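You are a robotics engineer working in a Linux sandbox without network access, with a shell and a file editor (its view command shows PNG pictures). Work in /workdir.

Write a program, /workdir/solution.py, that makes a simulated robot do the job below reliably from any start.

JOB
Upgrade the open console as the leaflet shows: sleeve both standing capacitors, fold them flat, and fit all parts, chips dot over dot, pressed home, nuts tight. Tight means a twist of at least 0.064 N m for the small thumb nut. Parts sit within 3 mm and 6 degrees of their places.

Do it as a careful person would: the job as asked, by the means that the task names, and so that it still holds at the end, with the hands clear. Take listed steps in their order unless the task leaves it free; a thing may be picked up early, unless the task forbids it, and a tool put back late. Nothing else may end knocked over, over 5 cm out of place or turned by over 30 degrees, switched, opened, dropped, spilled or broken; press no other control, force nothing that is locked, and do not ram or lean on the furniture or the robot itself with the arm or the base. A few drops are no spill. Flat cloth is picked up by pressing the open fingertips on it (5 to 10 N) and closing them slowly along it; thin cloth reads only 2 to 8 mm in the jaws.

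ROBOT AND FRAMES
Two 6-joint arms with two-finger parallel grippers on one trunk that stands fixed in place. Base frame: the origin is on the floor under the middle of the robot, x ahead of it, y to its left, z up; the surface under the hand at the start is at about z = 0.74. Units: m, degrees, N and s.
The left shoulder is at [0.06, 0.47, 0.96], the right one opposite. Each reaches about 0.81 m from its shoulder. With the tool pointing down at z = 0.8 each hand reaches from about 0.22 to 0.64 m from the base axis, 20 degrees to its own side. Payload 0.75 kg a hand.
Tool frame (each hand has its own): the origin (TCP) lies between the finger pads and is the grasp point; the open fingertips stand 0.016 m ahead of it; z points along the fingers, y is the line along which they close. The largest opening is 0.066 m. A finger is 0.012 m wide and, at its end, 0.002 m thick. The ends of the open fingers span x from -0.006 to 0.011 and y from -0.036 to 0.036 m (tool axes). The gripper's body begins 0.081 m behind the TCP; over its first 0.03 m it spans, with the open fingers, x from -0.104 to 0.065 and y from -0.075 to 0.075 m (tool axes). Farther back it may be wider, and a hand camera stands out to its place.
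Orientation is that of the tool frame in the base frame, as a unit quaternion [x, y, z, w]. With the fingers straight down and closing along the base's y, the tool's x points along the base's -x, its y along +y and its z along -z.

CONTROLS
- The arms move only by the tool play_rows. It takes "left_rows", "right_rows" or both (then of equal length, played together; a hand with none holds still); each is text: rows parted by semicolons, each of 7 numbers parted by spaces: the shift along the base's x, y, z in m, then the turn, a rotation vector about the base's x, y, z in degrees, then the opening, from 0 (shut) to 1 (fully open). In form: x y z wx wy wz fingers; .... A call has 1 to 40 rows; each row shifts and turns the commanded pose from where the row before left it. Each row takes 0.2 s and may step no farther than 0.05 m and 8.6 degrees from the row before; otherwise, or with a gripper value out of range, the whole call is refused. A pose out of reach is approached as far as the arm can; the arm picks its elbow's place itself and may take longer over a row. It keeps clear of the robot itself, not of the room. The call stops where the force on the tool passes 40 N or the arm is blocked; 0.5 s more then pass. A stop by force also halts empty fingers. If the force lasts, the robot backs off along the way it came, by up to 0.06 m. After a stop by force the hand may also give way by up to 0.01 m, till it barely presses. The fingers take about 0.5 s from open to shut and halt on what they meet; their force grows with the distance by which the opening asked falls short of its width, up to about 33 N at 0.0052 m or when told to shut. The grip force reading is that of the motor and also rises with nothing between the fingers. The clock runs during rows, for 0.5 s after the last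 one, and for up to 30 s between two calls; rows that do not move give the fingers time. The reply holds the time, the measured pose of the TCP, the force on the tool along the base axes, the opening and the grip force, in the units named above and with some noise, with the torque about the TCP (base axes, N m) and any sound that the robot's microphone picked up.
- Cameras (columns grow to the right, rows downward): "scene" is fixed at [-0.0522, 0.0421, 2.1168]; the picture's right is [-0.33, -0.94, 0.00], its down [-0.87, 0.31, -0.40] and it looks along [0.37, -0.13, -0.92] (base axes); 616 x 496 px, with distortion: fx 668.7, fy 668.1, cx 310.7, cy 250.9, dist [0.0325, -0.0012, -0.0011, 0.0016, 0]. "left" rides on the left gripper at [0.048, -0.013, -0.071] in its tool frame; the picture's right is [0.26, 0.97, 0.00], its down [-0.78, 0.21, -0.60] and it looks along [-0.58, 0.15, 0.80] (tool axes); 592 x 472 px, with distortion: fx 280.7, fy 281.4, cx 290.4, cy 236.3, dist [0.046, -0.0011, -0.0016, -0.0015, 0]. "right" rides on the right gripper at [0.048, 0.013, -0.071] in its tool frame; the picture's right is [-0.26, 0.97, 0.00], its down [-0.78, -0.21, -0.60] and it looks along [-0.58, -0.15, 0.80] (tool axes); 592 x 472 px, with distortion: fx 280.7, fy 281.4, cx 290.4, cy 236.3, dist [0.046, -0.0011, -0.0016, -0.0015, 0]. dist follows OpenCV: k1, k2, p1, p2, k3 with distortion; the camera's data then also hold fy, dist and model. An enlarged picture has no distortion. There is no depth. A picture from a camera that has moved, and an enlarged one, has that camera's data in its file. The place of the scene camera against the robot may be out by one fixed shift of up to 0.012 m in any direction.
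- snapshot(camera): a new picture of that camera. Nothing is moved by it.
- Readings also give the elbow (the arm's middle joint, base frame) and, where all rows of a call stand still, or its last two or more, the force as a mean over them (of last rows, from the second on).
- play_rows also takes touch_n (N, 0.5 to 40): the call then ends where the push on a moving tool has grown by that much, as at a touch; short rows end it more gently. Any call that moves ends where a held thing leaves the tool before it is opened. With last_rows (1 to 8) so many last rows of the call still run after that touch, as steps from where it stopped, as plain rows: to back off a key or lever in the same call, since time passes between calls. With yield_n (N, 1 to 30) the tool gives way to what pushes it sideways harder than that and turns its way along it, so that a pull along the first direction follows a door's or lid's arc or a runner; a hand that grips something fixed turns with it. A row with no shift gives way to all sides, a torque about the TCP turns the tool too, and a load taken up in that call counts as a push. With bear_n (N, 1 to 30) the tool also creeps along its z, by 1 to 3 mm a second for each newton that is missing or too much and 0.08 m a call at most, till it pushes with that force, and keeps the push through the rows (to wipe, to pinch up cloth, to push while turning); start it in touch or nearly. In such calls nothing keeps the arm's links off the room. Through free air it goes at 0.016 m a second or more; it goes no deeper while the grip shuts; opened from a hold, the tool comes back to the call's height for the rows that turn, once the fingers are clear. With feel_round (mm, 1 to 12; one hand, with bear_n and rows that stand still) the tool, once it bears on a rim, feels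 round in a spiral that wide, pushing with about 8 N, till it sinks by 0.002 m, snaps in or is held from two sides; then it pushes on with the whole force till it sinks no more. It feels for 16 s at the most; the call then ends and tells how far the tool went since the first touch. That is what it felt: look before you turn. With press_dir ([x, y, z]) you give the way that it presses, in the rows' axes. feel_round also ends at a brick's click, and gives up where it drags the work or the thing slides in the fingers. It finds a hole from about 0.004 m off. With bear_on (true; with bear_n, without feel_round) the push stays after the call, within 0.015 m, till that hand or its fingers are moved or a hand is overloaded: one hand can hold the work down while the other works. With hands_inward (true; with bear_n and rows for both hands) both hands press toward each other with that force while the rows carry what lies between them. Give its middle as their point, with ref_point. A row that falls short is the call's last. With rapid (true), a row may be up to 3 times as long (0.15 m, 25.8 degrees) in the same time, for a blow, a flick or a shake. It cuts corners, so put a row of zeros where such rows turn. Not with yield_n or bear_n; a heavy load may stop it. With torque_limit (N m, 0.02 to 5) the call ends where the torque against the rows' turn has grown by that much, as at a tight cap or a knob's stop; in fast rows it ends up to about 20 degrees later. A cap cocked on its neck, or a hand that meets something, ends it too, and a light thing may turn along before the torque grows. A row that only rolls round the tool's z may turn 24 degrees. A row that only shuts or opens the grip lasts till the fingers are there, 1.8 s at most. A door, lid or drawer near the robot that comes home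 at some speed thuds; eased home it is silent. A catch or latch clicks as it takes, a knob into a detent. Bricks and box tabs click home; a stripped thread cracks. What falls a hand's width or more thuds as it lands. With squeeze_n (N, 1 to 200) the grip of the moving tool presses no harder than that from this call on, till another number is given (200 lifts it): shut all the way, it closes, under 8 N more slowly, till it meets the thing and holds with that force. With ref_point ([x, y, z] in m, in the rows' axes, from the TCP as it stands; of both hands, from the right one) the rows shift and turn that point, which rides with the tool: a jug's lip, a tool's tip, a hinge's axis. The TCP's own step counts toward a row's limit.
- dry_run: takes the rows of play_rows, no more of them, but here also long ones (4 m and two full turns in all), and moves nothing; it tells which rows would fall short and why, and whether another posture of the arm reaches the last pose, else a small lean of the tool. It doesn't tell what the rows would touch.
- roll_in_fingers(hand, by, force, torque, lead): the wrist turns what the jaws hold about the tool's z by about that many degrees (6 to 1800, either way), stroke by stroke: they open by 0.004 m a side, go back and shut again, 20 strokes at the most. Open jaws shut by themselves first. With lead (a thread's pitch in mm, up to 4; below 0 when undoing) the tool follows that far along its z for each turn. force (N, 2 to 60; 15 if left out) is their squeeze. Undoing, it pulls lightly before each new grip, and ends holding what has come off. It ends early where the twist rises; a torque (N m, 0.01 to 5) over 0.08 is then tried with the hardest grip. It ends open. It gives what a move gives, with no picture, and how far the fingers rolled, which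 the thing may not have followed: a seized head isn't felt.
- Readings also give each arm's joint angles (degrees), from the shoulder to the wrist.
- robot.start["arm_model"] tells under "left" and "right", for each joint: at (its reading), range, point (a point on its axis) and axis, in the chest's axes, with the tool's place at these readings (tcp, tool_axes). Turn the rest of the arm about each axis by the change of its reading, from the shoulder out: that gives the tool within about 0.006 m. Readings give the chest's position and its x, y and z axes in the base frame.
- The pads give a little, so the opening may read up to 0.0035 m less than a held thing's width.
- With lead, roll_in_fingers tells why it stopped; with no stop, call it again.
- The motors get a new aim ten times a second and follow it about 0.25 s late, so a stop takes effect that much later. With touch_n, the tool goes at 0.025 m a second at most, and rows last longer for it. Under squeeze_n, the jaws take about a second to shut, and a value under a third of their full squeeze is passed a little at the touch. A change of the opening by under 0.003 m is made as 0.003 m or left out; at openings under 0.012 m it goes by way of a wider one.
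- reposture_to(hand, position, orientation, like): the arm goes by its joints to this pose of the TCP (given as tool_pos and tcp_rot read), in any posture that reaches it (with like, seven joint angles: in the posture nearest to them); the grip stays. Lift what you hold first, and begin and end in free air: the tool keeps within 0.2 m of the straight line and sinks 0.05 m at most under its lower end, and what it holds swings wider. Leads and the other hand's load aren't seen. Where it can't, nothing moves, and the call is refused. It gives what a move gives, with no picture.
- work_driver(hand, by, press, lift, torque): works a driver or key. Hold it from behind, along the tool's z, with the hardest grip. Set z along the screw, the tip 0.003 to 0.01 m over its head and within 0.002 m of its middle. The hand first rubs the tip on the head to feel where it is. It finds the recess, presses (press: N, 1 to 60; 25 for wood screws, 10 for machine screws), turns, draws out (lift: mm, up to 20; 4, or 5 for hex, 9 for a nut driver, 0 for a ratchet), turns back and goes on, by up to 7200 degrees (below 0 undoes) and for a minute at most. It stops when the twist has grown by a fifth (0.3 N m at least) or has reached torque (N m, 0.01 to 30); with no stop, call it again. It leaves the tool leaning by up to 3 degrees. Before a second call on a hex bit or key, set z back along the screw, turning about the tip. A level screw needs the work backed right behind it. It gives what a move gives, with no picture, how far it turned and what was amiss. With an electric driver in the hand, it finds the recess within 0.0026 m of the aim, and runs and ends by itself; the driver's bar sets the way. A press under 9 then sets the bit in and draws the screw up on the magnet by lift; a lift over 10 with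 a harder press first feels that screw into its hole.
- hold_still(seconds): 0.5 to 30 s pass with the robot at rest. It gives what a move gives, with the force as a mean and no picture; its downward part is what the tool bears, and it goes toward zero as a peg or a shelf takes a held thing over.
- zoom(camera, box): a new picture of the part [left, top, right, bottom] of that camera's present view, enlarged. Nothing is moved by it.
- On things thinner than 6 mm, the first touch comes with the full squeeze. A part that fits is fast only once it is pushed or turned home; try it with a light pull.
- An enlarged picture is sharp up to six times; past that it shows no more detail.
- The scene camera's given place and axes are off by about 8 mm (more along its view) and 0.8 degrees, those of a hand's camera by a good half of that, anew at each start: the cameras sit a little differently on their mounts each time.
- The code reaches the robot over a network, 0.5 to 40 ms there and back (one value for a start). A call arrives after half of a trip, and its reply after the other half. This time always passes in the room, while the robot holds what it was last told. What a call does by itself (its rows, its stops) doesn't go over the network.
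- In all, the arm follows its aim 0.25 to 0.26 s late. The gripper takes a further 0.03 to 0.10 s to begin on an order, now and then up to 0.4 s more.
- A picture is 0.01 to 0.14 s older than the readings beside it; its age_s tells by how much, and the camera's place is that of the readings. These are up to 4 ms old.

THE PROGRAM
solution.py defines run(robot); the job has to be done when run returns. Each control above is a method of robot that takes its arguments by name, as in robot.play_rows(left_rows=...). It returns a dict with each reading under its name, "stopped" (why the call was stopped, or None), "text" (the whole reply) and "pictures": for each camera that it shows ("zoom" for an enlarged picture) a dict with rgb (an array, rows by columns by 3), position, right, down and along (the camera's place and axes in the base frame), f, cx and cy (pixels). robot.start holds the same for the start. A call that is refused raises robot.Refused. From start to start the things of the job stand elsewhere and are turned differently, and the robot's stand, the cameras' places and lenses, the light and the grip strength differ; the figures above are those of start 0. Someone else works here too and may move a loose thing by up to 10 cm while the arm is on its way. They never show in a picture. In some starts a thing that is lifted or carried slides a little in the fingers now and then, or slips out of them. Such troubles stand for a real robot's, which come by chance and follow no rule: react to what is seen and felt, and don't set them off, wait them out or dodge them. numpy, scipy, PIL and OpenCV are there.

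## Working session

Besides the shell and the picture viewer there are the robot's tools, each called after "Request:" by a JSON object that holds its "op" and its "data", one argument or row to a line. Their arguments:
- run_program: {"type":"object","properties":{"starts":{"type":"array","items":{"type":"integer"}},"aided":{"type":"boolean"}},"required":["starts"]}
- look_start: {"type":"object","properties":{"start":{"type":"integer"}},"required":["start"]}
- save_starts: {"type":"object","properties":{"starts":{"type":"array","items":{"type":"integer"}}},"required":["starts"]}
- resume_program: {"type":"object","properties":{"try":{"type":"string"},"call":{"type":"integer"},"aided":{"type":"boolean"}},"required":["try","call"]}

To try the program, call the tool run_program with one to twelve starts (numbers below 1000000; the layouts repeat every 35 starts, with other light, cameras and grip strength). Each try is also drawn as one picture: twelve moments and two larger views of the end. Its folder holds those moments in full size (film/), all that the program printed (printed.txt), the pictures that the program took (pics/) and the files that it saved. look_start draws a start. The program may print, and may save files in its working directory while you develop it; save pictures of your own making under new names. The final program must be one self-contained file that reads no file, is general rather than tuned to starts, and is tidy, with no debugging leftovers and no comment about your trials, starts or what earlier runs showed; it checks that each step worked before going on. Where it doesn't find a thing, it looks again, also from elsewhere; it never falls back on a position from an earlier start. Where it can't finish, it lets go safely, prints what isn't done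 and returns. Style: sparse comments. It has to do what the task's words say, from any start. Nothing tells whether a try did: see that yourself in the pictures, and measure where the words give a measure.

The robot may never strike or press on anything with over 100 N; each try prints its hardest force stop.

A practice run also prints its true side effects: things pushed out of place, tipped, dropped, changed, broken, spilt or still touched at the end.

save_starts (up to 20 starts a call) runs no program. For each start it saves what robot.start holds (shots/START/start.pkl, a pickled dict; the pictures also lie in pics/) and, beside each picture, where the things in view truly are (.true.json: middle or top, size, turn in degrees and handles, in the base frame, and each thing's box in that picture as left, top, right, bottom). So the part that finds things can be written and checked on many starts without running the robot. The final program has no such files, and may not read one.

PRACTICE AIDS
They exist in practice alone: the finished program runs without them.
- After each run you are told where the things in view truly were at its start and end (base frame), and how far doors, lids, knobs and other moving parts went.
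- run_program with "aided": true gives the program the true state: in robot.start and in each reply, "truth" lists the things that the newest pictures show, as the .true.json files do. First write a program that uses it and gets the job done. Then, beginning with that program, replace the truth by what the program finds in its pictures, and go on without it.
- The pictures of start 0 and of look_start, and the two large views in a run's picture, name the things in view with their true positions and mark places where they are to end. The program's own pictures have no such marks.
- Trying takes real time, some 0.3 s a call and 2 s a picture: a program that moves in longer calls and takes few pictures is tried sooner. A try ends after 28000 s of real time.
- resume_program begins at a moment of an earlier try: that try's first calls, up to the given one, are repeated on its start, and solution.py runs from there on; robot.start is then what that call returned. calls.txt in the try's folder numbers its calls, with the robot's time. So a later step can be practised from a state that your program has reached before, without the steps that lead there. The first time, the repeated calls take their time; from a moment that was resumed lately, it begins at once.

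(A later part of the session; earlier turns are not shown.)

```bash
cd /workdir; cat src/g_paint.py; cat dev/spy.py dev/t26.py
```

```text
from f_bench import *


# ---------------------------------------------------------------- telling the parts from the bench

# Colours are red over green, blue over green and brightness, all as logarithms.
PAINTS = {
    'black': [((-0.07, 0.1), (-0.1, 0.09), (0, 4.72)), ((-0.4, 0.15), (-0.2, 0.3), (0, 4.1))],
    'hole': [((-0.1, 0.4), (-0.9, 0.1), (0, 4.8))],
    'white': [((-0.1, 0.1), (-0.1, 0.14), (5.25, 9))], 'grey': [((-0.06, 0.07), (-0.08, 0.08), (4.85, 9))],
    'gold': [((0.02, 0.45), (-2, -0.33), (3.6, 9)), ((-0.05, 0.2), (-0.4, -0.12), (5.45, 9))],
    'orange': [((0.25, 0.9), (-1.2, -0.15), (4.6, 9))], 'purple': [((0.05, 0.7), (0.2, 1.1), (4.2, 9))],
    'green': [((-2, -0.25), (-0.45, -0.04), (4.2, 9))], 'yellow': [((-0.03, 0.3), (-2, -0.3), (4.8, 9))],
    'red': [((0.6, 2), (-0.3, 0.2), (4.2, 9))], 'print': [((-0.07, 0.1), (-0.1, 0.09), (0, 9))], 'any': [],
    'dot': [((-0.1, 0.15), (-0.2, 0.14), (5.15, 9))]}
# For each ground: its colour, how much darker a shadow makes it, and how well it tells the light.
GROUNDS = {'blue': ((-0.29, 0.19, 5.15), 0.55, 1), 'beige': ((0.05, -0.14, 5.3), 0.3, 0.5), 'slate': ((0, 0.02, 4.62), 0.1, 0.1),
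           'pink': ((0.33, 0.1, 5.3), 0.5, 0.02), 'rim': ((0, 0.02, 4.5), 2, 0.001), 'green': ((-0.95, -0.26, 4.7), 0.5, 0.03)}
OUTLINE = len(PAINTS) + 1


def paint_map(shape, view, M):
    """The paints that the view shows of a shape, numbered from one, and the pixel where that map starts."""
    eye, u = apply(inv(M), view.camera[:3, 3]), view.project(apply(M, corners(shape.lo, shape.hi)))
    size = np.array(view.blocked.shape[::-1])
    corner = np.clip(u.min(0), 0, size - 1).astype(int)
    canvas = np.zeros((np.clip(u.max(0) + 2, corner + 1, size).astype(int) - corner)[::-1], np.uint8)
    pieces = [p for p in shape.pieces if p.paint and (not p.flat or (eye - p.middle)[p.axis] * p.facing > 0)]
    for p in sorted(pieces, key=lambda p: 1 if p.flat else -norm(p.middle - eye)):
        view.fill(canvas, M, p.points, list(PAINTS).index(p.paint) + 1, corner)
    return canvas, corner


@functools.cache
def stencils(kind, lie, grain):
    """For each heading, where the main paints and the outline of a lying part are, seen from above."""
    size = 2 * int(kind.radius / grain) + 3
    above = View({'rgb': np.zeros((size, size, 3)), 'f': 1e4 / grain, 'cx': size // 2, 'cy': size // 2},
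                 pose(rot(EX, np.pi), 1e4 * EZ))
    out = []
    for turn in np.arange(0, 360 if kind is JACK else 180, 180 if kind.round and abs(kind.lies[lie][2, 2]) > 0.9 else 12) * DEG:
        canvas = np.zeros((size, size), np.uint8)
        seen, (x, y) = paint_map(kind.sketch, above, pose(rot(EZ, turn)) @ kind.lies[lie])
        canvas[y:y + len(seen), x:x + seen.shape[1]] = seen
        masks = {k: np.float32(canvas == k) for k in range(1, OUTLINE) if np.sum(canvas == k) > 0.025 * np.count_nonzero(canvas)}
        if 1 in masks:
            masks[OUTLINE] = np.float32(canvas > 0) - cv2.erode(np.float32(canvas > 0), cv2.getStructuringElement(cv2.MORPH_CROSS, (3, 3)))
        out.append((turn, masks))
    return out


def settle(kind, M, terrain, lean=True):
    """Poses in which a part may come to rest near M: as it is, on what lies under its middle, or leaning."""
    poses = []
    for _ in range(2):
        middle = apply(M, kind.hull[0].middle)
        d = apply(M, kind.skin) - middle
        ground = np.minimum(terrain.height(middle + d * (1 - 1.5 / np.maximum(norm(d[:, :2]), 1.5))[:, None]), FLOOR + 45)
        if not poses:
            poses = [shift(0, 0, np.median(ground) - middle[2] - d[:, 2].min()) @ M]
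            if np.ptp(ground) == 0 or not lean:
                return poses
        z, a, b = linprog([1, 0, 0], -np.c_[np.ones(len(d)), d[:, :2]], d[:, 2] - ground,
                          bounds=[(None, None), (-0.26, 0.26), (-0.26, 0.26)]).x
        M = shift(*middle[:2], z) @ pose(rot([b, -a, 0])) @ shift(-middle) @ M
    far, turn = apart(M, poses[0])
    return poses + [M] * bool(far > 1.5 or turn > 4 * DEG)


def odds(kind, M):
    """Less than one for a way of lying that is rare for the kind."""
    if kind in (SLEEVE, JACK) or M[2, 2] > 0.7:
        return 1.0
    return 1.0 if kind in CHIPS and M[2, 2] < -0.7 else 0.6


def about_middle(kind, M, mm, degrees):
    """A prior on a part's pose from doubts along the world's axes, about its middle."""
    return carried(stiffness(mm, degrees), inv(shift(apply(M, kind.middle))) @ M)


class Sight:
    """A picture, and how much more each pixel looks like each paint than like the bare bench."""

    def __init__(self, bench, view, point):
        self.view = view
        self.scale = view.f / max(apply(inv(view.camera), point)[2], 50)
        self.small = small = view.shrunk(min(2.2 / self.scale, 0.7))
        self.grain = view.f / small.f / self.scale
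        ground = np.zeros(small.blocked.shape, np.uint8)
        tray, mat = (fit_edges(shape, view, M, 4 * self.scale, stiffness((3, 3, 0.1), (0.02, 0.02, 0.1)), finest=1.5).pose
                     for shape, M in ((TRAY, bench.tray), (MAT_EDGE, bench.mat)))
        layers = [(p, mat, p.paint) for p in (TABLE_TOP, MAT, *MAT_LINES, LEAFLET)]
        layers += [(p, tray, p.paint) for p in (TRAY_FLOOR, TRAY_LABEL, *TRAY.pieces)]
        layers += [(p, bench.console, 'green' if k == 1 else None) for k, p in enumerate(bench.board().pieces) if p.paint != 'gold']
        for p, M, name in layers:
            small.fill(ground, M, p.points, list(GROUNDS).index(name) + 1 if name else 0)
        ground[small.blocked > 0] = 0
        red, green, blue = cv2.split(small.rgb.astype(np.float32) + 15)
        colour = np.log([red / green, blue / green, (red + green + blue) / 3])
        strange, dim, light, weight = np.ones(ground.shape, np.float32), np.zeros(ground.shape, np.float32), 0 * colour, 1e-9
        near = np.ones((2 * int(1.7 / self.grain) + 1,) * 2, np.uint8)
        for k, (nominal, shade, trust) in enumerate(GROUNDS.values()):
            here = ground == k + 1
            if np.count_nonzero(here) < 30:
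                continue
            pixels = colour[:, here][:, ::5]
            pixels = pixels[:, norm(pixels[:2].T - nominal[:2]) < 0.2 + 0.3 * abs(nominal[0])]
            usual = (np.median(pixels, 1) if pixels.shape[1] > 5 else np.float32(nominal))[:, None, None]
            a, b, c = off = colour - usual
            plain = here & (a * a + b * b < 0.03) & (np.abs(c) < 0.25 + shade)
            plain &= np.abs(c - self._closed(c, plain) + 0.05) < 0.1 + 0.15 * shade
            share = self._spread(plain) + 0.01
            local = np.array([self._spread(v * plain) for v in off]) / share
            a, b, c = off - local
            dim += here * (1 if k == 2 else np.clip((4.95 - usual[2] - local[2]) / 0.5, 0, 0.8) * (k < 2))
            far = (a * a + b * b) / (0.1 + 0.25 * abs(nominal[0])) ** 2 + np.maximum(np.maximum(c - 0.08, -c - shade), 0) ** 2 / 0.02
            np.minimum(strange, 1 - np.exp(-far), out=strange, where=cv2.dilate(np.uint8(here), near) > 0)
            light += trust * share * (local + (usual - np.float32(nominal)[:, None, None]))
            weight += trust * share
        colour -= light / weight
        self.open = cv2.erode(np.uint8(ground > 0), near[:3, :3], borderValue=0).astype(np.float32)
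        self.evidence = np.zeros((OUTLINE + 1,) + ground.shape, np.float32)
        clear = self.open * (cv2.morphologyEx(ground, cv2.MORPH_GRADIENT, np.pad(near, 1, 'edge')) == 0)
        self.matchers = Matcher(small, 1, 0), Matcher(small, 3, 0)
        self.rewards = np.array([clear * (6 + 3 * dim), 7 * clear]), np.array([clear * (3 + 0.5 * dim), 1.4 * clear])
        self.evidence[OUTLINE] = clear * dim * (4 * self.matchers[0].maps[1].max(0) - 1)
        self.gains = np.zeros_like(self.evidence)
        for k, looks in enumerate(PAINTS.values()):
            far = [sum(np.square((c - c.clip(*within)) / soft) for c, within, soft in zip(colour, look, (0.09, 0.09, 0.2)))
                   for look in looks]
            like = np.exp(-np.min(far, 0, initial=20)) if looks else 0.8 - 0.3 * strange
            self.evidence[k + 1] = (strange * (1.25 * like - 0.25) + (1 - strange) * (0.88 * like - 1)) * self.open
            self.gains[k + 1] = self.evidence[k + 1] * (1 - 0.4 * dim) - self.open * (0.25 - 0.2 * dim)
        self.gains[1 + list(PAINTS).index('dot')] *= 4

    def _closed(self, image, valid):
        """The image with dark patches of a part's size filled in."""
        window = np.ones((int(10 / self.grain) | 1,) * 2, np.uint8)
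        small = cv2.morphologyEx(np.where(valid, cv2.blur(image, (3, 3)), -9)[::4, ::4], cv2.MORPH_OPEN, window[:3, :3])
        small = cv2.dilate(small, window)
        return cv2.resize(cv2.erode(np.where(small > -9, small, 9), window), image.shape[::-1], interpolation=cv2.INTER_NEAREST)

    def _spread(self, image):
        small = cv2.resize(np.float32(image), None, fx=1 / 8, fy=1 / 8, interpolation=cv2.INTER_AREA)
        return cv2.resize(cv2.GaussianBlur(small, (0, 0), 2 / self.grain), image.shape[::-1])

    def weigh(self, kind, M, reach=0):
        """How much of the picture a part explains, in square millimetres, at the best place within reach of M."""
        view, (h, w), middle = self.small, self.open.shape, apply(M, kind.middle)
        seen, corner = paint_map(kind.sketch, view, M)
        local = inv(view.camera) @ M
        P, along, out, tone, weight, _, _ = kind.sketch.edges(inv(local)[:3, 3])
        _, u, n = project_edges(view, local, P, along, out)
        ticks = np.unique(np.round(np.linspace(-reach, reach, min(2 * reach + 1, 9)) / self.grain)).astype(np.int32)

        def at(x, y):
            x, y = np.clip(np.int32(x) + ticks[:, None], 0, w - 1), np.clip(np.int32(y) + ticks[:, None], 0, h - 1)
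            return (x + w * y[:, None]).reshape(len(ticks) ** 2, -1)

        rows, columns = np.nonzero(seen)
        skip = 1 + len(rows) // 500 * (reach > 0)
        rows, columns = rows[::skip], columns[::skip]
        cells, area = at(columns + corner[0], rows + corner[1]), skip * (apply(inv(view.camera), middle)[2] / view.f) ** 2
        worth = area * self.gains.take(cells + h * w * np.int32(seen[rows, columns])).sum(1)
        inner = sample(np.pad(seen, 1), (u + n * 2 / self.grain - corner + 1)[None])[0] > 0
        marks = at(*np.round(u).T)
        matcher = self.matchers[reach > 3]
        y, x = (v // int(matcher.stride) for v in np.divmod(marks, w))
        support = matcher.maps[tone + 1, matcher.way(n), y, x]
        reward, toll = (v.take(marks + h * w * np.int32(inner)) for v in self.rewards)
        worth += (support * reward - toll) @ weight * kind.sketch.step
        k = np.argmax(worth)
        step = ticks[[k % len(ticks), k // len(ticks)]]
        worth = min(worth[k], worth[k] * odds(kind, M))
        return Part(kind, shift(view.on_level(view.project(middle) + step, middle[2]) - middle) @ M, worth,
                    worth / (area * self.open.take(cells[k]).sum() + 20))

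    def judge(self, kind, M):
        """Weighs a pose that is already exact; a chip also has to show its dot."""
        part = self.weigh(kind, M)
        dot = dot_shows(self.view, kind, M)
        if dot is False:
            part.worth, part.likeness = 0.6 * part.worth, 0.6 * part.likeness
        part.dotted = bool(dot)
        return part

    def polish(self, kind, M, tilt=3):
        fit = fit_edges(kind.shape, self.view, M, 2 * self.scale, about_middle(kind, M, (3, 3, 1), (tilt, tilt, 6)))
        return self.judge(kind, fit.pose)

    def guesses(self, kind, point, radius):
        """Rough poses of parts that may lie within the radius of a point."""
        grain = max(1.2, kind.radius / 14)
        n, margin = int(radius / grain), int(kind.radius / grain) + 1
        steps = np.arange(-n - margin, n + margin + 1) * grain
        grid = np.stack(np.meshgrid(point[0] + steps, point[1] - steps, [point[2] + 6]), -1)[:, :, 0]
        u, inner = self.small.project(grid), grid[margin:-margin, margin:-margin]
        maps = functools.cache(lambda k: sample(cv2.blur(self.evidence[k], (3, 3)), u) * np.float32(self.small.free(u, 0)))
        for lie, rest in enumerate(kind.lies):
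            turns, masks = zip(*stencils(kind, lie, grain))
            area = sum(mask.sum() for k, mask in masks[0].items() if k != OUTLINE)
            if sum(np.sum(maps(k) > 0.3) for k in masks[0]) < 0.12 * area:
                continue
            sums = np.array([sum(cv2.matchTemplate(maps(k), mask, cv2.TM_CCORR) for k, mask in m.items() if maps(k).any())
                             for m in masks])
            best = sums.max(0)
            for _ in range(5):
                i, j = np.unravel_index(np.argmax(best), best.shape)
                if best[i, j] < 0.08 * area:
                    break
                yield Part(kind, pose(rot(EZ, turns[np.argmax(sums[:, i, j])]), inner[i, j]) @ rest, best[i, j] * grain ** 2)
                cv2.circle(best, (int(j), int(i)), int(max(0.8 * kind.radius, 9) / grain), 0, -1)

    def parts(self, kinds, point, radius, terrain):
        """Weighed fits of parts within the radius of a point."""
        fits, eye = [], self.view.camera[:3, 3]
        for guess in strongest([g for kind in kinds for g in self.guesses(kind, point, radius)], 0.1, 36):
            kind = guess.kind
            for turn in (0, 180)[:2 if len(kind.likes) == 1 and kind is not JACK else 1]:
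                M = settle(kind, turned(kind, guess.pose, turn), terrain, False)[0]
                middle, top = apply(M, kind.middle), apply(M, kind.outer)[:, 2].max()
                above = 0.5 * (middle[2] + top) - point[2] - 6
                fits.append(self.weigh(kind, shift((eye - middle) * [1, 1, 0] * above / (eye[2] - middle[2])) @ M, 7))
        better = []
        for fit in strongest([f for f in fits if f.likeness > -0.2], 0.0, 8):
            kind = fit.kind
            fit = max([self.weigh(kind, turned(kind, fit.pose, turn), 3) for turn in (-7, 0, 7)], key=lambda f: f.worth)
            if fit.likeness > -0.1:
                better += [self.weigh(kind, M, 2) for M in settle(kind, fit.pose, terrain)]
        fits = [self.polish(fit.kind, fit.pose) for fit in strongest([f for f in better if f.likeness > 0.02], 0.0, 5)]
        return [f for f in fits if f.likeness > 0.1 and f.worth > 30 and in_view(self.view, f) > 0.5]


def in_view(view, part):
    return view.free(view.project(apply(part.pose, part.kind.skin))).mean()


def dot_shows(view, kind, M):
    """Whether a chip's dot is where M has it; None where the view can't tell."""
    if kind not in CHIPS:
        return None
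    middle = next(p.middle for p in kind.shape.pieces if p.paint == 'dot')
    ring = spin(2, np.arange(12) * 30 * DEG) @ EX
    u = view.project(apply(M, middle + np.array([0.8 * ring, 3.3 * ring])))
    if not view.free(u[0]).all() or angle(view.camera[:3, 3] - M[:3, 3], M[:3, 2]) > 62 * DEG:
        return None
    inside, outside = sample(view.soft(0.7), u)[..., 2] + 10
    return bool(np.sort(inside)[2] > 1.2 * np.median(outside))


def turned(kind, M, degrees):
    middle = apply(M, kind.hull[0].middle)
    return shift(middle) @ pose(rot(EZ, degrees * DEG)) @ shift(-middle) @ M


def strongest(fits, share, most):
    """Leaves out the fits that have many better ones, or a far better one, in their place."""
    worth, radius = np.array([f.worth for f in fits]), np.array([f.kind.radius for f in fits])
    middles = np.array([f.middle[:2] for f in fits])
    rivals = [worth[(norm(middles - at) < 0.5 * radius) & (worth > f.worth)] for f, at in zip(fits, middles)]
    return [f for f, better in zip(fits, rivals) if len(better) < most and f.worth > share * better.max(initial=0) - 300 * (share == 0)]


def overlap(a, b):
    """The share of the smaller of two lying parts that the other covers, seen from above."""
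    A, B = (cv2.convexHull(apply(p.pose, p.kind.outer)[:, :2].astype(np.float32)) for p in (a, b))
    return cv2.intersectConvexConvex(A, B)[0] / min(cv2.contourArea(A), cv2.contourArea(B))


def share_out(fits, wanted):
    """The fits that best make up the wanted kinds, with no two in one place."""
    places = []
    for fit in sorted(fits, key=lambda f: -f.worth):
        place = next((p for p in places if overlap(p[0], fit) > 0.35), None)
        places.append([fit]) if place is None else place.append(fit)
    table = [[next((f for f in place if f.kind is kind), None) for kind in wanted] for place in places]
    worth = np.array([[f.worth if f else 0 for f in row] for row in table]).reshape(len(places), len(wanted))
    return [table[i][j] for i, j in zip(*linear_sum_assignment(-worth)) if table[i][j]]
import pickle,time,os,numpy as np,cv2
class Spy:
    """counts calls, gathers truth, logs replies"""
    def __init__(s,robot):
        s._r=robot;s.start=robot.start;s.Refused=robot.Refused;s.n=0;s.truth=[];s.t=0
        s.f=open('replies.pkl','wb');s._keep('start',{},robot.start)
    def _keep(s,name,kw,r):
        for t in r.get('truth') or []:
            s.truth=[o for o in s.truth if o['name']!=t['name'] or (np.linalg.norm(np.subtract(o['centre'],t['centre']))>0.008 and any(k in t['name'] for k in('sleeve','spacer','nut','static','capac')))]+[t]
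        s.t=r.get('t',s.t)
        d={k:v for k,v in r.items() if k!='pictures'};d['pictures']={c:{k:v for k,v in p.items() if k!='rgb'} for c,p in (r.get('pictures') or {}).items()}
        pickle.dump((s.n,name,kw,d),s.f);s.f.flush()
    def __getattr__(s,name):
        def call(**kw):
            s.n+=1
            r=getattr(s._r,name)(**kw);s._keep(name,kw,r);return r
        return call
S=None
def start(robot):
    global S,F,V
    S=Spy(robot);F=open('log.txt','w');V=open('views.pkl','wb');np.set_printoptions(precision=2,suppress=True,linewidth=200);return S
def log(*a):
    if S is None: print(*a);return
    print(f'[{S.n} {S.t:.0f}s]',*[round(float(x),2) if isinstance(x,(float,np.floating)) else x for x in a],file=F,flush=True)
def keep(view,arm,**kw):
    if S is None: return
    view.n=S.n
    pickle.dump(dict(n=S.n,side=arm.side,cam=view.camera,mount=arm.mount,gap=arm.gap,f=view.f,cx=view.middle[0],cy=view.middle[1],**kw),V);V.flush()
def state(tag,**kw):
    if S is not None: pickle.dump(dict(n=S.n,tag=tag,**kw),V);V.flush()
def show(view,tag,*items):
    if S is None: return
    from a_base import inv,apply
    im=np.ascontiguousarray((255*(view.rgb[...,::-1]/255.)**.75).astype(np.uint8))
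    for (shape,M),col in zip(items,[(0,255,255),(255,0,255),(0,0,255)]+[(255,255,0)]*50):
        L=inv(view.camera)@M
        for u in view.pixel(apply(L,shape.edges(inv(L)[:3,3])[0])):
            if np.abs(u).max()<3000: cv2.circle(im,tuple((u*16).astype(int)),14,col,-1,cv2.LINE_AA,4)
    cv2.putText(im,f'{getattr(view,"n",S.n)} {tag}',(4,16),0,0.55,(0,255,255),2)
    os.makedirs('dbg',exist_ok=True);cv2.imwrite(f'dbg/{getattr(view,"n",S.n):04d}_{tag.split()[0]}.jpg',im,[1,85])
from t16 import *
for s in (113,114,216,210,188,192,151,152,84,86,50,39):
    run=f'011_start{s}';vs=views(run);st=[v for v in vs if v.get('tag')=='survey'][0];cams=[v for v in vs if 'cam' in v]
    V=[view_of(run,cams[i-1]) for i,v in enumerate(cams) if v['n'] in(st['views'][0],st['views'][9])];t=time.time()
    g=shift(*(st['console'][:2,3]-[20,0]),FLOOR);sc,M=best_in_views(TRAY,V,[shift(x,y,0)@g for x in(-40,0,40) for y in(-40,0,40)]);s2,m=best_in_views(MAT_EDGE,V,[M])
    print(s,round(sc,2),untwist(inv(T[run])@M)[[0,1,5]]/[1,1,DEG],round(s2,2),untwist(inv(M)@m)[[0,1,5]]/[1,1,DEG],round(time.time()-t,1))
```

```bash
cd /workdir; sed -n 1,364p src/b_shape.py; cat dev/exp2.py | head -60; cat dev/aid.py
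```

```text
from a_base import *


# ---------------------------------------------------------------- shapes and pictures

def corners(lo, hi):
    return np.array([[x, y, z] for x in (lo[0], hi[0]) for y in (lo[1], hi[1]) for z in (lo[2], hi[2])], float)


def lattice(lo, hi, step):
    """Points on the faces of a box."""
    axes = [np.linspace(a, b, int(np.ceil((b - a) / step)) + 1) for a, b in zip(lo, hi)]
    P = np.stack(np.meshgrid(*axes), -1).reshape(-1, 3)
    return P[np.any((P <= np.array(lo) + 1e-6) | (P >= np.array(hi) - 1e-6), 1)]


class Piece:
    """A box or a cylinder; with no thickness along its axis, a marking on a face.

    tone is +1 where it is brighter than what lies round it, -1 where darker and 0 where either.
    """

    def __init__(self, lo, hi, tone=0, paint=None, axis=2, round_=False, facing=1, weight=1.0, corner=0.0):
        self.lo, self.hi = np.array(lo, float), np.array(hi, float)
        self.tone, self.paint, self.axis, self.round = tone, paint, axis, round_
        self.facing, self.weight, self.corner = facing, weight, corner
        self.flat, self.middle = self.hi[axis] - self.lo[axis] < 1e-6, (self.lo + self.hi) / 2
        self.points = corners(self.lo, self.hi)
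        if round_:
            square = (self.points - self.middle) * np.where(np.arange(3) != axis, 0.5 ** 0.5, 1)
            self.points = np.concatenate([square @ rot(np.eye(3)[axis], k * 22.5 * DEG) for k in range(4)]) + self.middle

    def skin(self):
        P = lattice(self.lo, self.hi, 3) - self.middle
        if self.round:
            across = np.arange(3) != self.axis
            P[:, across] *= np.minimum((self.hi - self.middle)[across] / (norm(P[:, across])[:, None] + 1e-9), 1)
        return P + self.middle

    def placed(self, M, weight):
        """A copy, moved by a pose that keeps its sides about parallel to the axes."""
        R = np.round(M[:3, :3])
        middle, half = apply(M, self.middle), np.abs(R) @ (self.hi - self.lo) / 2
        axis = int(np.argmax(np.abs(R[:, self.axis])))
        return Piece(middle - half, middle + half, self.tone, self.paint, axis, self.round,
                     self.facing * int(R[axis, self.axis]), self.weight * weight, self.corner)


def box(x, y, z, *args, **kw):
    spans = [s if np.ndim(s) else (-s / 2, s / 2) for s in (x, y, z)]
    return Piece([s[0] for s in spans], [s[1] for s in spans], *args, **kw)


def span(middle, size):
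    return middle - size / 2, middle + size / 2


def rod(a, b, diameter, ends, *args, axis=2, **kw):
    spans = [span(a, diameter), span(b, diameter)]
    spans.insert(axis, ends if np.ndim(ends) else (ends, ends))
    return box(*spans, *args, axis=axis, round_=True, **kw)


class Shape:
    """Points along the edges of a set of pieces, and which of them an eye sees."""

    def __init__(self, pieces, step=1.5):
        self.pieces, self.step = pieces, step
        rows = []
        for k, p in enumerate(pieces):
            if p.weight:
                rows += [np.r_[row, k] for row in (self._rims(p) if p.round else self._borders(p))]
        rows = np.array(rows)
        self.point, self.along, self.face_a, self.face_b = (rows[:, i:i + 3] for i in (0, 3, 6, 9))
        self.owner = rows[:, 12].astype(int)
        self.tone = np.array([p.tone for p in pieces])
        self.weight = np.array([p.weight for p in pieces])
        self.flat = np.array([p.flat for p in pieces])
        self.size = np.array([np.sort(p.hi - p.lo)[1] for p in pieces])
        self.solids = [p for p, size in zip(pieces, self.size) if size > 1.9 and not p.flat]
        self.lo = np.min([p.lo for p in pieces], 0)
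        self.hi = np.max([p.hi for p in pieces], 0)

    def _borders(self, p):
        E = np.eye(3)
        for i in range(3):
            j, k = (i + 1) % 3, (i + 2) % 3
            if j == p.axis:
                j, k = k, j
            margin = p.corner if i != p.axis else 0
            length = p.hi[i] - p.lo[i] - 2 * margin
            if length < 0.5:
                continue
            n = int(np.clip(length / self.step, 1, 40))
            for sj in (-1, 1):
                for sk in ((p.facing,) if p.flat else (-1, 1)):
                    at = p.middle + (sj * E[j] + sk * E[k]) * (p.hi - p.lo) / 2
                    if i == p.axis:
                        at -= (sj * E[j] + sk * E[k]) * p.corner * 0.2
                    for s in (np.arange(n) + 0.5) / n - 0.5:
                        yield np.r_[at + s * length * E[i], E[i], sk * E[k], sj * E[j]]

    def _rims(self, p):
        E = np.eye(3)
        i, j, k = p.axis, (p.axis + 1) % 3, (p.axis + 2) % 3
        radius = (p.hi[j] - p.lo[j]) / 2
        n = 4 * int(np.clip(np.ceil(1.6 * radius / self.step), 1, 10))
        for si in ((p.facing,) if p.flat else (-1, 1)):
            for a in (np.arange(n) + 0.5) * 2 * np.pi / n:
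                out = np.cos(a) * E[j] + np.sin(a) * E[k]
                at = p.middle + si * E[i] * (p.hi - p.lo) / 2 + radius * out
                yield np.r_[at, np.cross(E[i], out), si * E[i], out]

    def hides(self, eye, points, margin=0.0):
        """Which of the points lie behind a solid piece, seen from the eye."""
        hidden = np.zeros(len(points), bool)
        ray = eye - points
        ray[np.abs(ray) < 1e-6] = 1e-6
        start = 0.25 / norm(ray)
        for p in self.solids:
            grow = margin - 0.04
            a, b = (p.lo - grow - points) / ray, (p.hi + grow - points) / ray
            near, far = np.minimum(a, b), np.maximum(a, b)
            enter = np.maximum(np.maximum(near[:, 0], near[:, 1]), np.maximum(near[:, 2], start))
            leave = np.minimum(np.minimum(far[:, 0], far[:, 1]), np.minimum(far[:, 2], 1))
            hit = enter < leave
            if p.round and hit.any():
                across = [i for i in range(3) if i != p.axis]
                o, d = (points[hit] - p.middle)[:, across], ray[hit][:, across]
                t = np.clip(-np.sum(o * d, 1) / np.sum(d * d, 1), enter[hit], leave[hit])
                hit[hit] = norm(o + t[:, None] * d) < (p.hi - p.lo)[across[0]] / 2 + grow
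            hidden |= hit
        return hidden

    def edges(self, eye, keep=None):
        """Seen edge points: place, direction, way out of the piece, tone, weight, size and piece."""
        ray = unit(eye - self.point)
        a, b = np.sum(ray * self.face_a, 1), np.sum(ray * self.face_b, 1)
        flat = self.flat[self.owner]
        seen = np.where(flat, a > 0.2, np.maximum(a, b) > 0.02)
        crease = ~flat & (np.minimum(a, b) > 0.02)
        out = np.where((flat | (a > b))[:, None], self.face_b, self.face_a)
        parts = [(self.point[seen], self.along[seen], out[seen], crease[seen], self.owner[seen])]
        for k, p in enumerate(self.pieces):
            if p.round and not p.flat and p.weight:
                axis, middle = np.eye(3)[p.axis], p.middle
                length, radius = (p.hi - p.lo) @ axis, (p.hi - p.lo)[p.axis - 1] / 2
                to_eye = (eye - middle) * (1 - axis)
                c = radius / (norm(to_eye) + 1e-9)
                if c < 0.9:
                    n = max(1, int(length / self.step))
                    run = ((np.arange(n) + 0.5) / n - 0.5)[:, None] * length * axis + middle
                    for side in (-1, 1):
                        o = c * unit(to_eye) + side * np.sqrt(1 - c * c) * np.cross(axis, unit(to_eye))
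                        parts.append((run + radius * o, np.tile(axis, (n, 1)), np.tile(o, (n, 1)),
                                      np.zeros(n, bool), np.full(n, k)))
        P, along, out, crease, owner = (np.concatenate(c) for c in zip(*parts))
        use = np.arange(len(P)) if keep is None else np.flatnonzero(keep(P))
        use = use[~self.hides(eye, P[use])]
        crease, owner = crease[use], owner[use]
        return (P[use], along[use], out[use], np.where(crease, 0, self.tone[owner]),
                self.weight[owner] * np.where(crease, 0.35, 1), self.size[owner], owner)


class View:
    """A picture without distortion, with the camera's pose and a mask of what is in the way."""

    def __init__(self, picture, camera):
        self.rgb = np.asarray(picture['rgb'])
        self.f, self.middle = picture['f'], np.array([picture['cx'], picture['cy']])
        self.camera = camera
        self.blocked = np.zeros(self.rgb.shape[:2], np.uint8)
        self._soft = {}

    def soft(self, sigma):
        sigma = 2 ** (round(2 * np.log2(max(sigma, 0.7))) / 2)
        if sigma not in self._soft:
            self._soft[sigma] = cv2.GaussianBlur(self.rgb.astype(np.float32), (0, 0), sigma)
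        return self._soft[sigma]

    def shrunk(self, share):
        rgb = cv2.resize(self.rgb, None, fx=share, fy=share, interpolation=cv2.INTER_AREA)
        cx, cy = (self.middle + 0.5) * share - 0.5
        small = View({'rgb': rgb, 'f': self.f * share, 'cx': cx, 'cy': cy}, self.camera)
        small.blocked = cv2.resize(self.blocked, rgb.shape[1::-1], interpolation=cv2.INTER_NEAREST)
        return small

    def pixel(self, c):
        return c[..., :2] / np.maximum(c[..., 2:], 1.0) * self.f + self.middle

    def project(self, P):
        return self.pixel(apply(inv(self.camera), P))

    def rays(self, u):
        flat = (np.asarray(u, float) - self.middle) / self.f
        return np.concatenate([flat, np.ones_like(flat[..., :1])], -1) @ self.camera[:3, :3].T

    def on_level(self, u, z):
        d, eye = self.rays(u), self.camera[:3, 3]
        return eye + d * (z - eye[2]) / np.minimum(d[..., 2:], -0.05)

    def fill(self, canvas, M, points, value, corner=(0, 0)):
        """Paints the outline of a convex body onto a canvas that starts at the given pixel."""
        c = (apply(M, points) - self.camera[:3, 3]) @ self.camera[:3, :3]
        if c[:, 2].min() < 10:
            a, b = c[c[:, 2] >= 10][:, None], c[c[:, 2] < 10]
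            c = np.r_[a[:, 0], (a + (b - a) * (a[..., 2:] - 10) / (a - b)[..., 2:]).reshape(-1, 3)]
        if len(c):
            u = np.round(8 * (self.pixel(c) - corner)).astype(np.int32)
            cv2.fillConvexPoly(canvas, cv2.convexHull(u), value, cv2.LINE_8, 3)

    def free(self, u, border=3):
        h, w = self.blocked.shape
        x, y = u[..., 0], u[..., 1]
        inside = (x > border) & (x < w - 1 - border) & (y > border) & (y < h - 1 - border)
        return inside & (self.blocked[np.clip(y, 0, h - 1).astype(int), np.clip(x, 0, w - 1).astype(int)] == 0)


def sample(image, u):
    u = u.astype(np.float32)
    return cv2.remap(image, u[..., 0], u[..., 1], cv2.INTER_LINEAR, borderMode=cv2.BORDER_REPLICATE)


def project_edges(view, local, P, along, out):
    """Pixels of edge points and their outward normals in the picture; local is the shape's pose in the camera."""
    c = apply(local, P)
    u = view.pixel(c)
    t = unit(view.pixel(c + 0.1 * along @ local[:3, :3].T) - u)
    n = np.c_[t[:, 1], -t[:, 0]]
    n *= np.where(np.sum((view.pixel(c + 0.1 * out @ local[:3, :3].T) - u) * n, 1) < 0, -1, 1)[:, None]
    return c, u, n


def find_steps(view, u, n, tone, stride, reach=6):
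    """Offsets along n, in pixels, and strengths of the three clearest steps in colour near each point."""
    d = np.arange(-reach - 2, reach + 3) * stride
    line = u[:, None] + d[None, :, None] * n[:, None]
    aside = 1.3 * stride * np.c_[n[:, 1], -n[:, 0]][:, None]
    image = view.soft(0.7 * stride)
    v = (sample(image, line) + sample(image, line + aside) + sample(image, line - aside)) / 3
    g = v[:, :-2] - v[:, 2:]
    size = np.sqrt(np.mean(g * g, 2))
    mean = (v[:, :-2] + v[:, 2:]) / 2
    contrast = np.sqrt(np.mean((g / (0.7 * mean + 0.3 * mean.mean(2, keepdims=True) + 14)) ** 2, 2))[:, 1:-1]
    contrast *= np.where(g[:, 1:-1].sum(2) * tone[:, None] < 0, 0.2, 1)
    a, b, c = size[:, :-2], size[:, 1:-1], size[:, 2:]
    strength = np.where((b >= a) & (b > c), contrast ** 2 / (contrast ** 2 + 0.09 ** 2), 0)
    offset = d[2:-2] + stride * 0.5 * (a - c) / np.minimum(a - 2 * b + c, -1e-6)
    rank = np.argsort(-strength * (1 + contrast), 1)[:, :3]
    return np.take_along_axis(offset, rank, 1), np.take_along_axis(strength, rank, 1)


class Fit:
    def __init__(self, M, score=0.0, seen=0.0, info=None):
        self.pose, self.score, self.seen = M, score, seen
        self.info = np.zeros((6, 6)) if info is None else info


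def stiffness(mm, degrees):
    """Information matrix of a pose that is known to so many mm and degrees."""
    return np.diag(1 / np.r_[np.broadcast_to(mm, 3), np.broadcast_to(degrees, 3) * DEG] ** 2)


def fit_edges(shape, view, M, reach, prior=None, anchor=None, finest=1.0, screens=()):
    """Moves the pose M until the shape's edges lie on the picture's, searching within reach pixels at first.

    prior (in the shape's axes) holds the pose near anchor. screens are (shape, pose) that may hide it.
    """
    anchor = M if anchor is None else anchor
    prior = stiffness(30, 30) if prior is None else prior
    to_camera = inv(view.camera)
    strides = [max(reach / 6, finest)]
    while strides[-1] > finest:
        strides.append(max(strides[-1] / 1.8, finest))
    result = Fit(M)
    for stride in [strides[0]] + strides + [finest]:
        local = to_camera @ M
        P, along, out, tone, weight, size, owner = shape.edges(
            inv(local)[:3, 3], lambda P: view.free(view.pixel(apply(local, P))))
        c, u, n = project_edges(view, local, P, along, out)
        use = size * view.f / c[:, 2] > (2.5 * stride if stride > finest else 1.0)
        for other, place in screens:
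            use &= ~other.hides(apply(inv(place), view.camera[:3, 3]), apply(inv(place) @ M, P), 0.5)
        if use.sum() < 8:
            return Fit(M)
        P, tone, weight, c, u, n, owner = (v[use] for v in (P, tone, weight, c, u, n, owner))
        offset, strength = find_steps(view, u, n, tone, stride)
        pull = np.c_[n, -np.sum(n * c[:, :2], 1) / c[:, 2]] * view.f / c[:, 2:] @ local[:3, :3]
        J = np.c_[pull, np.cross(P, pull)]
        off_anchor, x = untwist(inv(anchor) @ M), np.zeros(6)
        for sigma in np.array([3.5, 2.5, 1.7, 1.2, 0.9]) * stride:
            w = strength * np.exp(-0.5 * ((offset - (J @ x)[:, None]) / sigma) ** 2)
            total = w.sum(1) + 1e-9
            trust = weight * total / (total + 0.15) / (3 * stride) ** 2
            info = J.T * trust @ J
            x = np.linalg.solve(info + prior, J.T @ (trust * np.sum(w * offset, 1) / total) - prior @ off_anchor)
        M = M @ twist(x)
        support = np.max(strength * np.exp(-0.5 * ((offset - (J @ x)[:, None]) / (1.2 * stride)) ** 2), 1)
        result = Fit(M, weight @ support / weight.sum(), weight.sum(), info)
    return result


class Matcher:
    """Slides outlines over a coarse map of a picture's steps in colour."""

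    WAYS = 16

    def __init__(self, view, stride, pad=60):
        self.view, self.stride = view, max(stride, 1.0)
        h, w = view.blocked.shape
        grid = np.stack(np.meshgrid(np.arange(w / self.stride), np.arange(h / self.stride)), -1) * self.stride
        image = sample(view.soft(0.6 * self.stride), grid)
        mean = cv2.blur(image, (3, 3))
        scale = 0.7 * mean + 0.3 * mean.mean(2, keepdims=True) + 14
        gx, gy = (cv2.Sobel(image, cv2.CV_32F, *d, ksize=3, scale=0.25) / scale for d in ((1, 0), (0, 1)))
        xx, xy, yy = np.mean(gx * gx, 2), np.mean(gx * gy, 2), np.mean(gy * gy, 2)
        free, total, (dx, dy) = view.free(grid), xx + yy + 1e-9, (gx.sum(2), gy.sum(2))
        self.pad, (h, w) = pad, free.shape
        self.maps = np.full((3, self.WAYS, h + 2 * pad, w + 2 * pad), 0.2, np.float32)
        inner = self.maps[..., pad:pad + h, pad:pad + w]
        for k in range(self.WAYS // 2):
            c, s = float(np.cos(2 * np.pi * k / self.WAYS)), float(np.sin(2 * np.pi * k / self.WAYS))
            square = c * c * xx + 2 * c * s * xy + s * s * yy
            step = np.where(free, square / (square + 0.1 ** 2) * np.square(square / total), 0.25)
            weak, falls = np.where(free, 0.2 * step, step), c * dx + s * dy < 0
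            for tone, seen in enumerate((np.where(falls, weak, step), step, np.where(falls, step, weak))):
                inner[tone, k] = inner[2 - tone, k + self.WAYS // 2] = seen

    def way(self, n):
        return np.round(np.arctan2(n[..., 1], n[..., 0]) / (2 * np.pi) * self.WAYS).astype(int) % self.WAYS

    def support(self, u, n, tone):
        at = np.clip(np.round(u / self.stride).astype(int) + self.pad, 0, np.array(self.maps.shape[:1:-1]) - 1)
        return self.maps[tone + 1, self.way(n), at[..., 1], at[..., 0]]

    def match(self, shape, M, radius, level=True):
        """The best place for the shape within radius of M, and its score; level keeps its height."""
        view = self.view
        local = inv(view.camera) @ M
        P, along, out, tone, weight, size, _ = shape.edges(inv(local)[:3, 3])
        c, u, n = project_edges(view, local, P, along, out)
        middle = apply(M, (shape.lo + shape.hi) / 2)
        depth = max(apply(inv(view.camera), middle)[2], 10)
        use = size * view.f / depth > 1.5 * self.stride
        r = int(np.clip(radius * view.f / depth / self.stride, 1, self.pad // 2 - 1))
        if use.sum() < 6:
            return 0.0, M
        h, w = self.maps.shape[2:]
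        at = np.clip(np.round(u[use] / self.stride).astype(int) + self.pad, r, [w - 1 - r, h - 1 - r])
        first = (((tone[use] + 1) * self.WAYS + self.way(n[use])) * h + at[:, 1]) * w + at[:, 0]
        dy, dx = np.mgrid[-r:r + 1, -r:r + 1].reshape(2, -1)
        score = weight[use] @ self.maps.ravel()[first[:, None] + dy * w + dx] / weight[use].sum()
        k = np.argmax(score * (1 - 0.1 * (dx * dx + dy * dy) / r ** 2))
        u = view.project(middle) + self.stride * np.array([dx[k], dy[k]])
        there = view.on_level(u, middle[2]) if level else view.camera[:3, 3] + depth * view.rays(u)
        return score[k], shift(there - middle) @ M


def track(shape, view, M, radius, prior, turns=(0,), screens=(), level=True, grain=0.8):
    """Finds a shape that lies within radius of M, turned about the vertical by about one of the given angles."""
    middle = apply(M, (shape.lo + shape.hi) / 2)
    matcher = Matcher(view, max(grain, radius / 25) * view.f / max(apply(inv(view.camera), middle)[2], 50))
    found = [matcher.match(shape, shift(middle) @ pose(rot(EZ, t * DEG)) @ shift(-middle) @ M, radius, level) for t in turns]
    return fit_edges(shape, view, max(found, key=lambda f: f[0])[1], 2.5 * matcher.stride, prior, screens=screens)
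from aid import *
from i_hands import *
import os,traceback
np.set_printoptions(precision=2,suppress=True,linewidth=200)
ENTRY={SLEEVE:32,BOOT:5,MEMORY:5,GRAPHICS:5,SPACER:19,CARD:9,NUT:6,LID:10,SINK:17,JACK:6,GUIDE:15}
def setup(robot):
    n=int(os.getcwd().split('start')[-1]);o=offline(n%35)
    b=Hands(robot);b.prepare();spy.log('true console',o.console[:3,3])
    b.parts,b.tray,b.surveyed=o.parts,o.tray,True
    return b,n//35
def text(r): return [l for l in r['text'].split('\n') if not l.startswith(('left','right','chest','t:'))]
def orient(b,p):
    best=None
    for arm in b.arms:
        q,rays=viewpoints(arm,p.middle,170,b.terrain())
        if len(q):
            c=angle(rays,-EZ)+.1*effort(q,arm.goal)
            if best is None or c.min()<best[0]: best=c.min(),arm,q[np.argmin(c)]
    arm=best[1];b.clear_for(arm);arm.opening=JAWS;travel(arm,best[2],b.terrain());v=arm.look_at(p.middle,90)
    fs=[track(p.kind.shape,v,shift(p.middle)@pose(rot(EZ,t*DEG))@shift(-p.middle)@p.pose,14,about_middle(p.kind,p.pose,(6,6,1),(2,2,8)),grain=.5) for t in range(0,180,10)]
    f=max(fs,key=lambda f:f.score);p.pose=f.pose;spy.log('orient',f.score,p.middle);spy.show(v,'orient',(p.kind.shape,f.pose))
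def result(b,arm,part,seat):
    kind=part.kind;part.seat=seat;v=arm.look_at(apply(b.console@seat,kind.middle),100);part.seat=None
    g=b.see_console(arm,v,[(kind.shape,b.console@seat)])
    f=track(kind.shape,v,g.pose@seat,4,stiffness(3,3),grain=.4);spy.show(v,'left',(b.board(),g.pose),(kind.shape,f.pose))
    E=inv(g.pose)@f.pose;spy.log('RESULT',kind.name,f.score,E[:3,3]-seat[:3,3],rotvec(E[:3,:3]@seat[:3,:3].T)/DEG)
    part.seat=seat;part.pose=b.console@seat
def fit_part(b,part,at,e):
    kind=part.kind
    if kind is SLEEVE: orient(b,part)
    for n in range(5):
        m=plan(b,part,b.console@shift(at),lean_cost=2 if kind is NUT else .7)
        b.pick(part,m)
        if m.final: break
        b.set_down(part,m)
    arm=m.arm
    left,seat=b.offer(part,m,ENTRY[kind]);spy.log('left',kind.name,left)
    z0=lambda: apply(inv(b.console)@arm.tool@arm.held,kind.middle)-apply(seat,kind.middle)
    if kind is NUT:
        def pull():
            T=arm.tool;arm.line(shift(0,0,4)@T,learn=None);spy.log('pull',z0(),arm.force[2]);arm.line(shift(0,0,-2)@T,learn=None)
        def snap(tag): spy.show(arm.look_at(apply(b.console@seat,kind.middle),60),tag)
        T=arm.tool;arm.relax();arm.line(shift(0,0,-2.5)@T,learn=None);spy.log('bear',z0(),arm.q/DEG);snap('nut0')
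        if e==3:
            for k in range(4):
                r=b.robot.roll_in_fingers(hand=arm.side,by=1800,force=15,torque=0.09,lead=0.7);arm.note(r);arm.lose_aim();arm.opening=arm.gap
                spy.log('roll',z0(),r['stopped'],text(r));snap('roll')
                if r['stopped']: break
        else:
            q=arm.solve(T)
            for k in range(11):
                arm.opening=0
                try:
                    for a in (np.linspace(q[5],150*DEG,3)[1:] if k==0 else np.array([-140,0,150])*DEG):
                        top=q.copy();top[5]=a;top=arm.solve(shift(0,0,-1.5)@arm.tool_at(top));arm.through(np.linspace(arm.goal,top,2),rest=3,learn=None,pace=2.5)
                        spy.log('turn',k,a/DEG,z0(),'tz',arm.reply[arm.side+'_ft_torque'][2],'e5',(arm.goal-arm.q)[5]/DEG,arm.gap,text(arm.reply))
                except Trouble as t: spy.log('stop',t);break
                if k==0: pull()
                q=arm.q.copy();arm.relax();arm.grip(21);q[5]=-150*DEG;arm.through([q],learn=None,pace=2.5);spy.log('back',z0(),'tz',arm.reply[arm.side+'_ft_torque'][2])
                if k%3==0: snap('open')
import sys; sys.path[:0]=['/workdir/dev','/workdir/src']
from h_plan import *
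import json,pickle
NAMES={'shrink sleeve':SLEEVE,'boot chip':BOOT,'static memory chip':MEMORY,'nylon spacer':SPACER,'upgrade card':CARD,'small thumb nut':NUT,'graphics chip':GRAPHICS,'modulator lid':LID,'heat sink':SINK,'jack block':JACK,'cartridge guide':GUIDE}
def guesses(t):
    k=NAMES[t['name']];c=np.array(t['centre'])*1000;tl=t['tilt']*DEG
    Rs=[rot(EZ,t['yaw']*DEG)] if tl==0 else [rot(EZ,(t['yaw']+d)*DEG)@rot(ax,s*tl) for d in(0,90,180,270) for ax in(EX,EY) for s in(-1,1)]
    return [pose(R,c-R@k.middle) for R in Rs]
def offline(s,drag=(0,0)):
    class R: start=pickle.load(open(f'/workdir/shots/{s}/start.pkl','rb'))
    b=Eyes(R);T={}
    for c in('scene','left','right'):
        for t in json.load(open(f'/workdir/shots/{s}/pics/000_{c}.true.json'))['things']: T[t['name'],tuple(t['centre'])]=t
    for t in T.values():
        if t['name'] in NAMES:
            k=NAMES[t['name']];G=guesses(t)
            if k is JACK and t['tilt']: G=[M for M in G if (M[2,0]>.9 if t['tilt']==90 else M[2,0]<-.3)] or G
            elif t['tilt']==90 and k is not SLEEVE: G=[M for M in G if abs(M[2,1])>.9]
            b.loose.append(Part(k,G[0]));b.loose[-1].t=t
            if k is LID: b.tray=shift(*(np.array(t['centre'][:2])*1000-[65,295]),FLOOR)
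        elif 'console' in t['name']: b.console=pose(rot(EZ,t['yaw']*DEG),np.r_[np.array(t['centre'][:2])*1000+drag,FLOOR])
    b.surveyed=True;b.mat=b.tray
    return b
```

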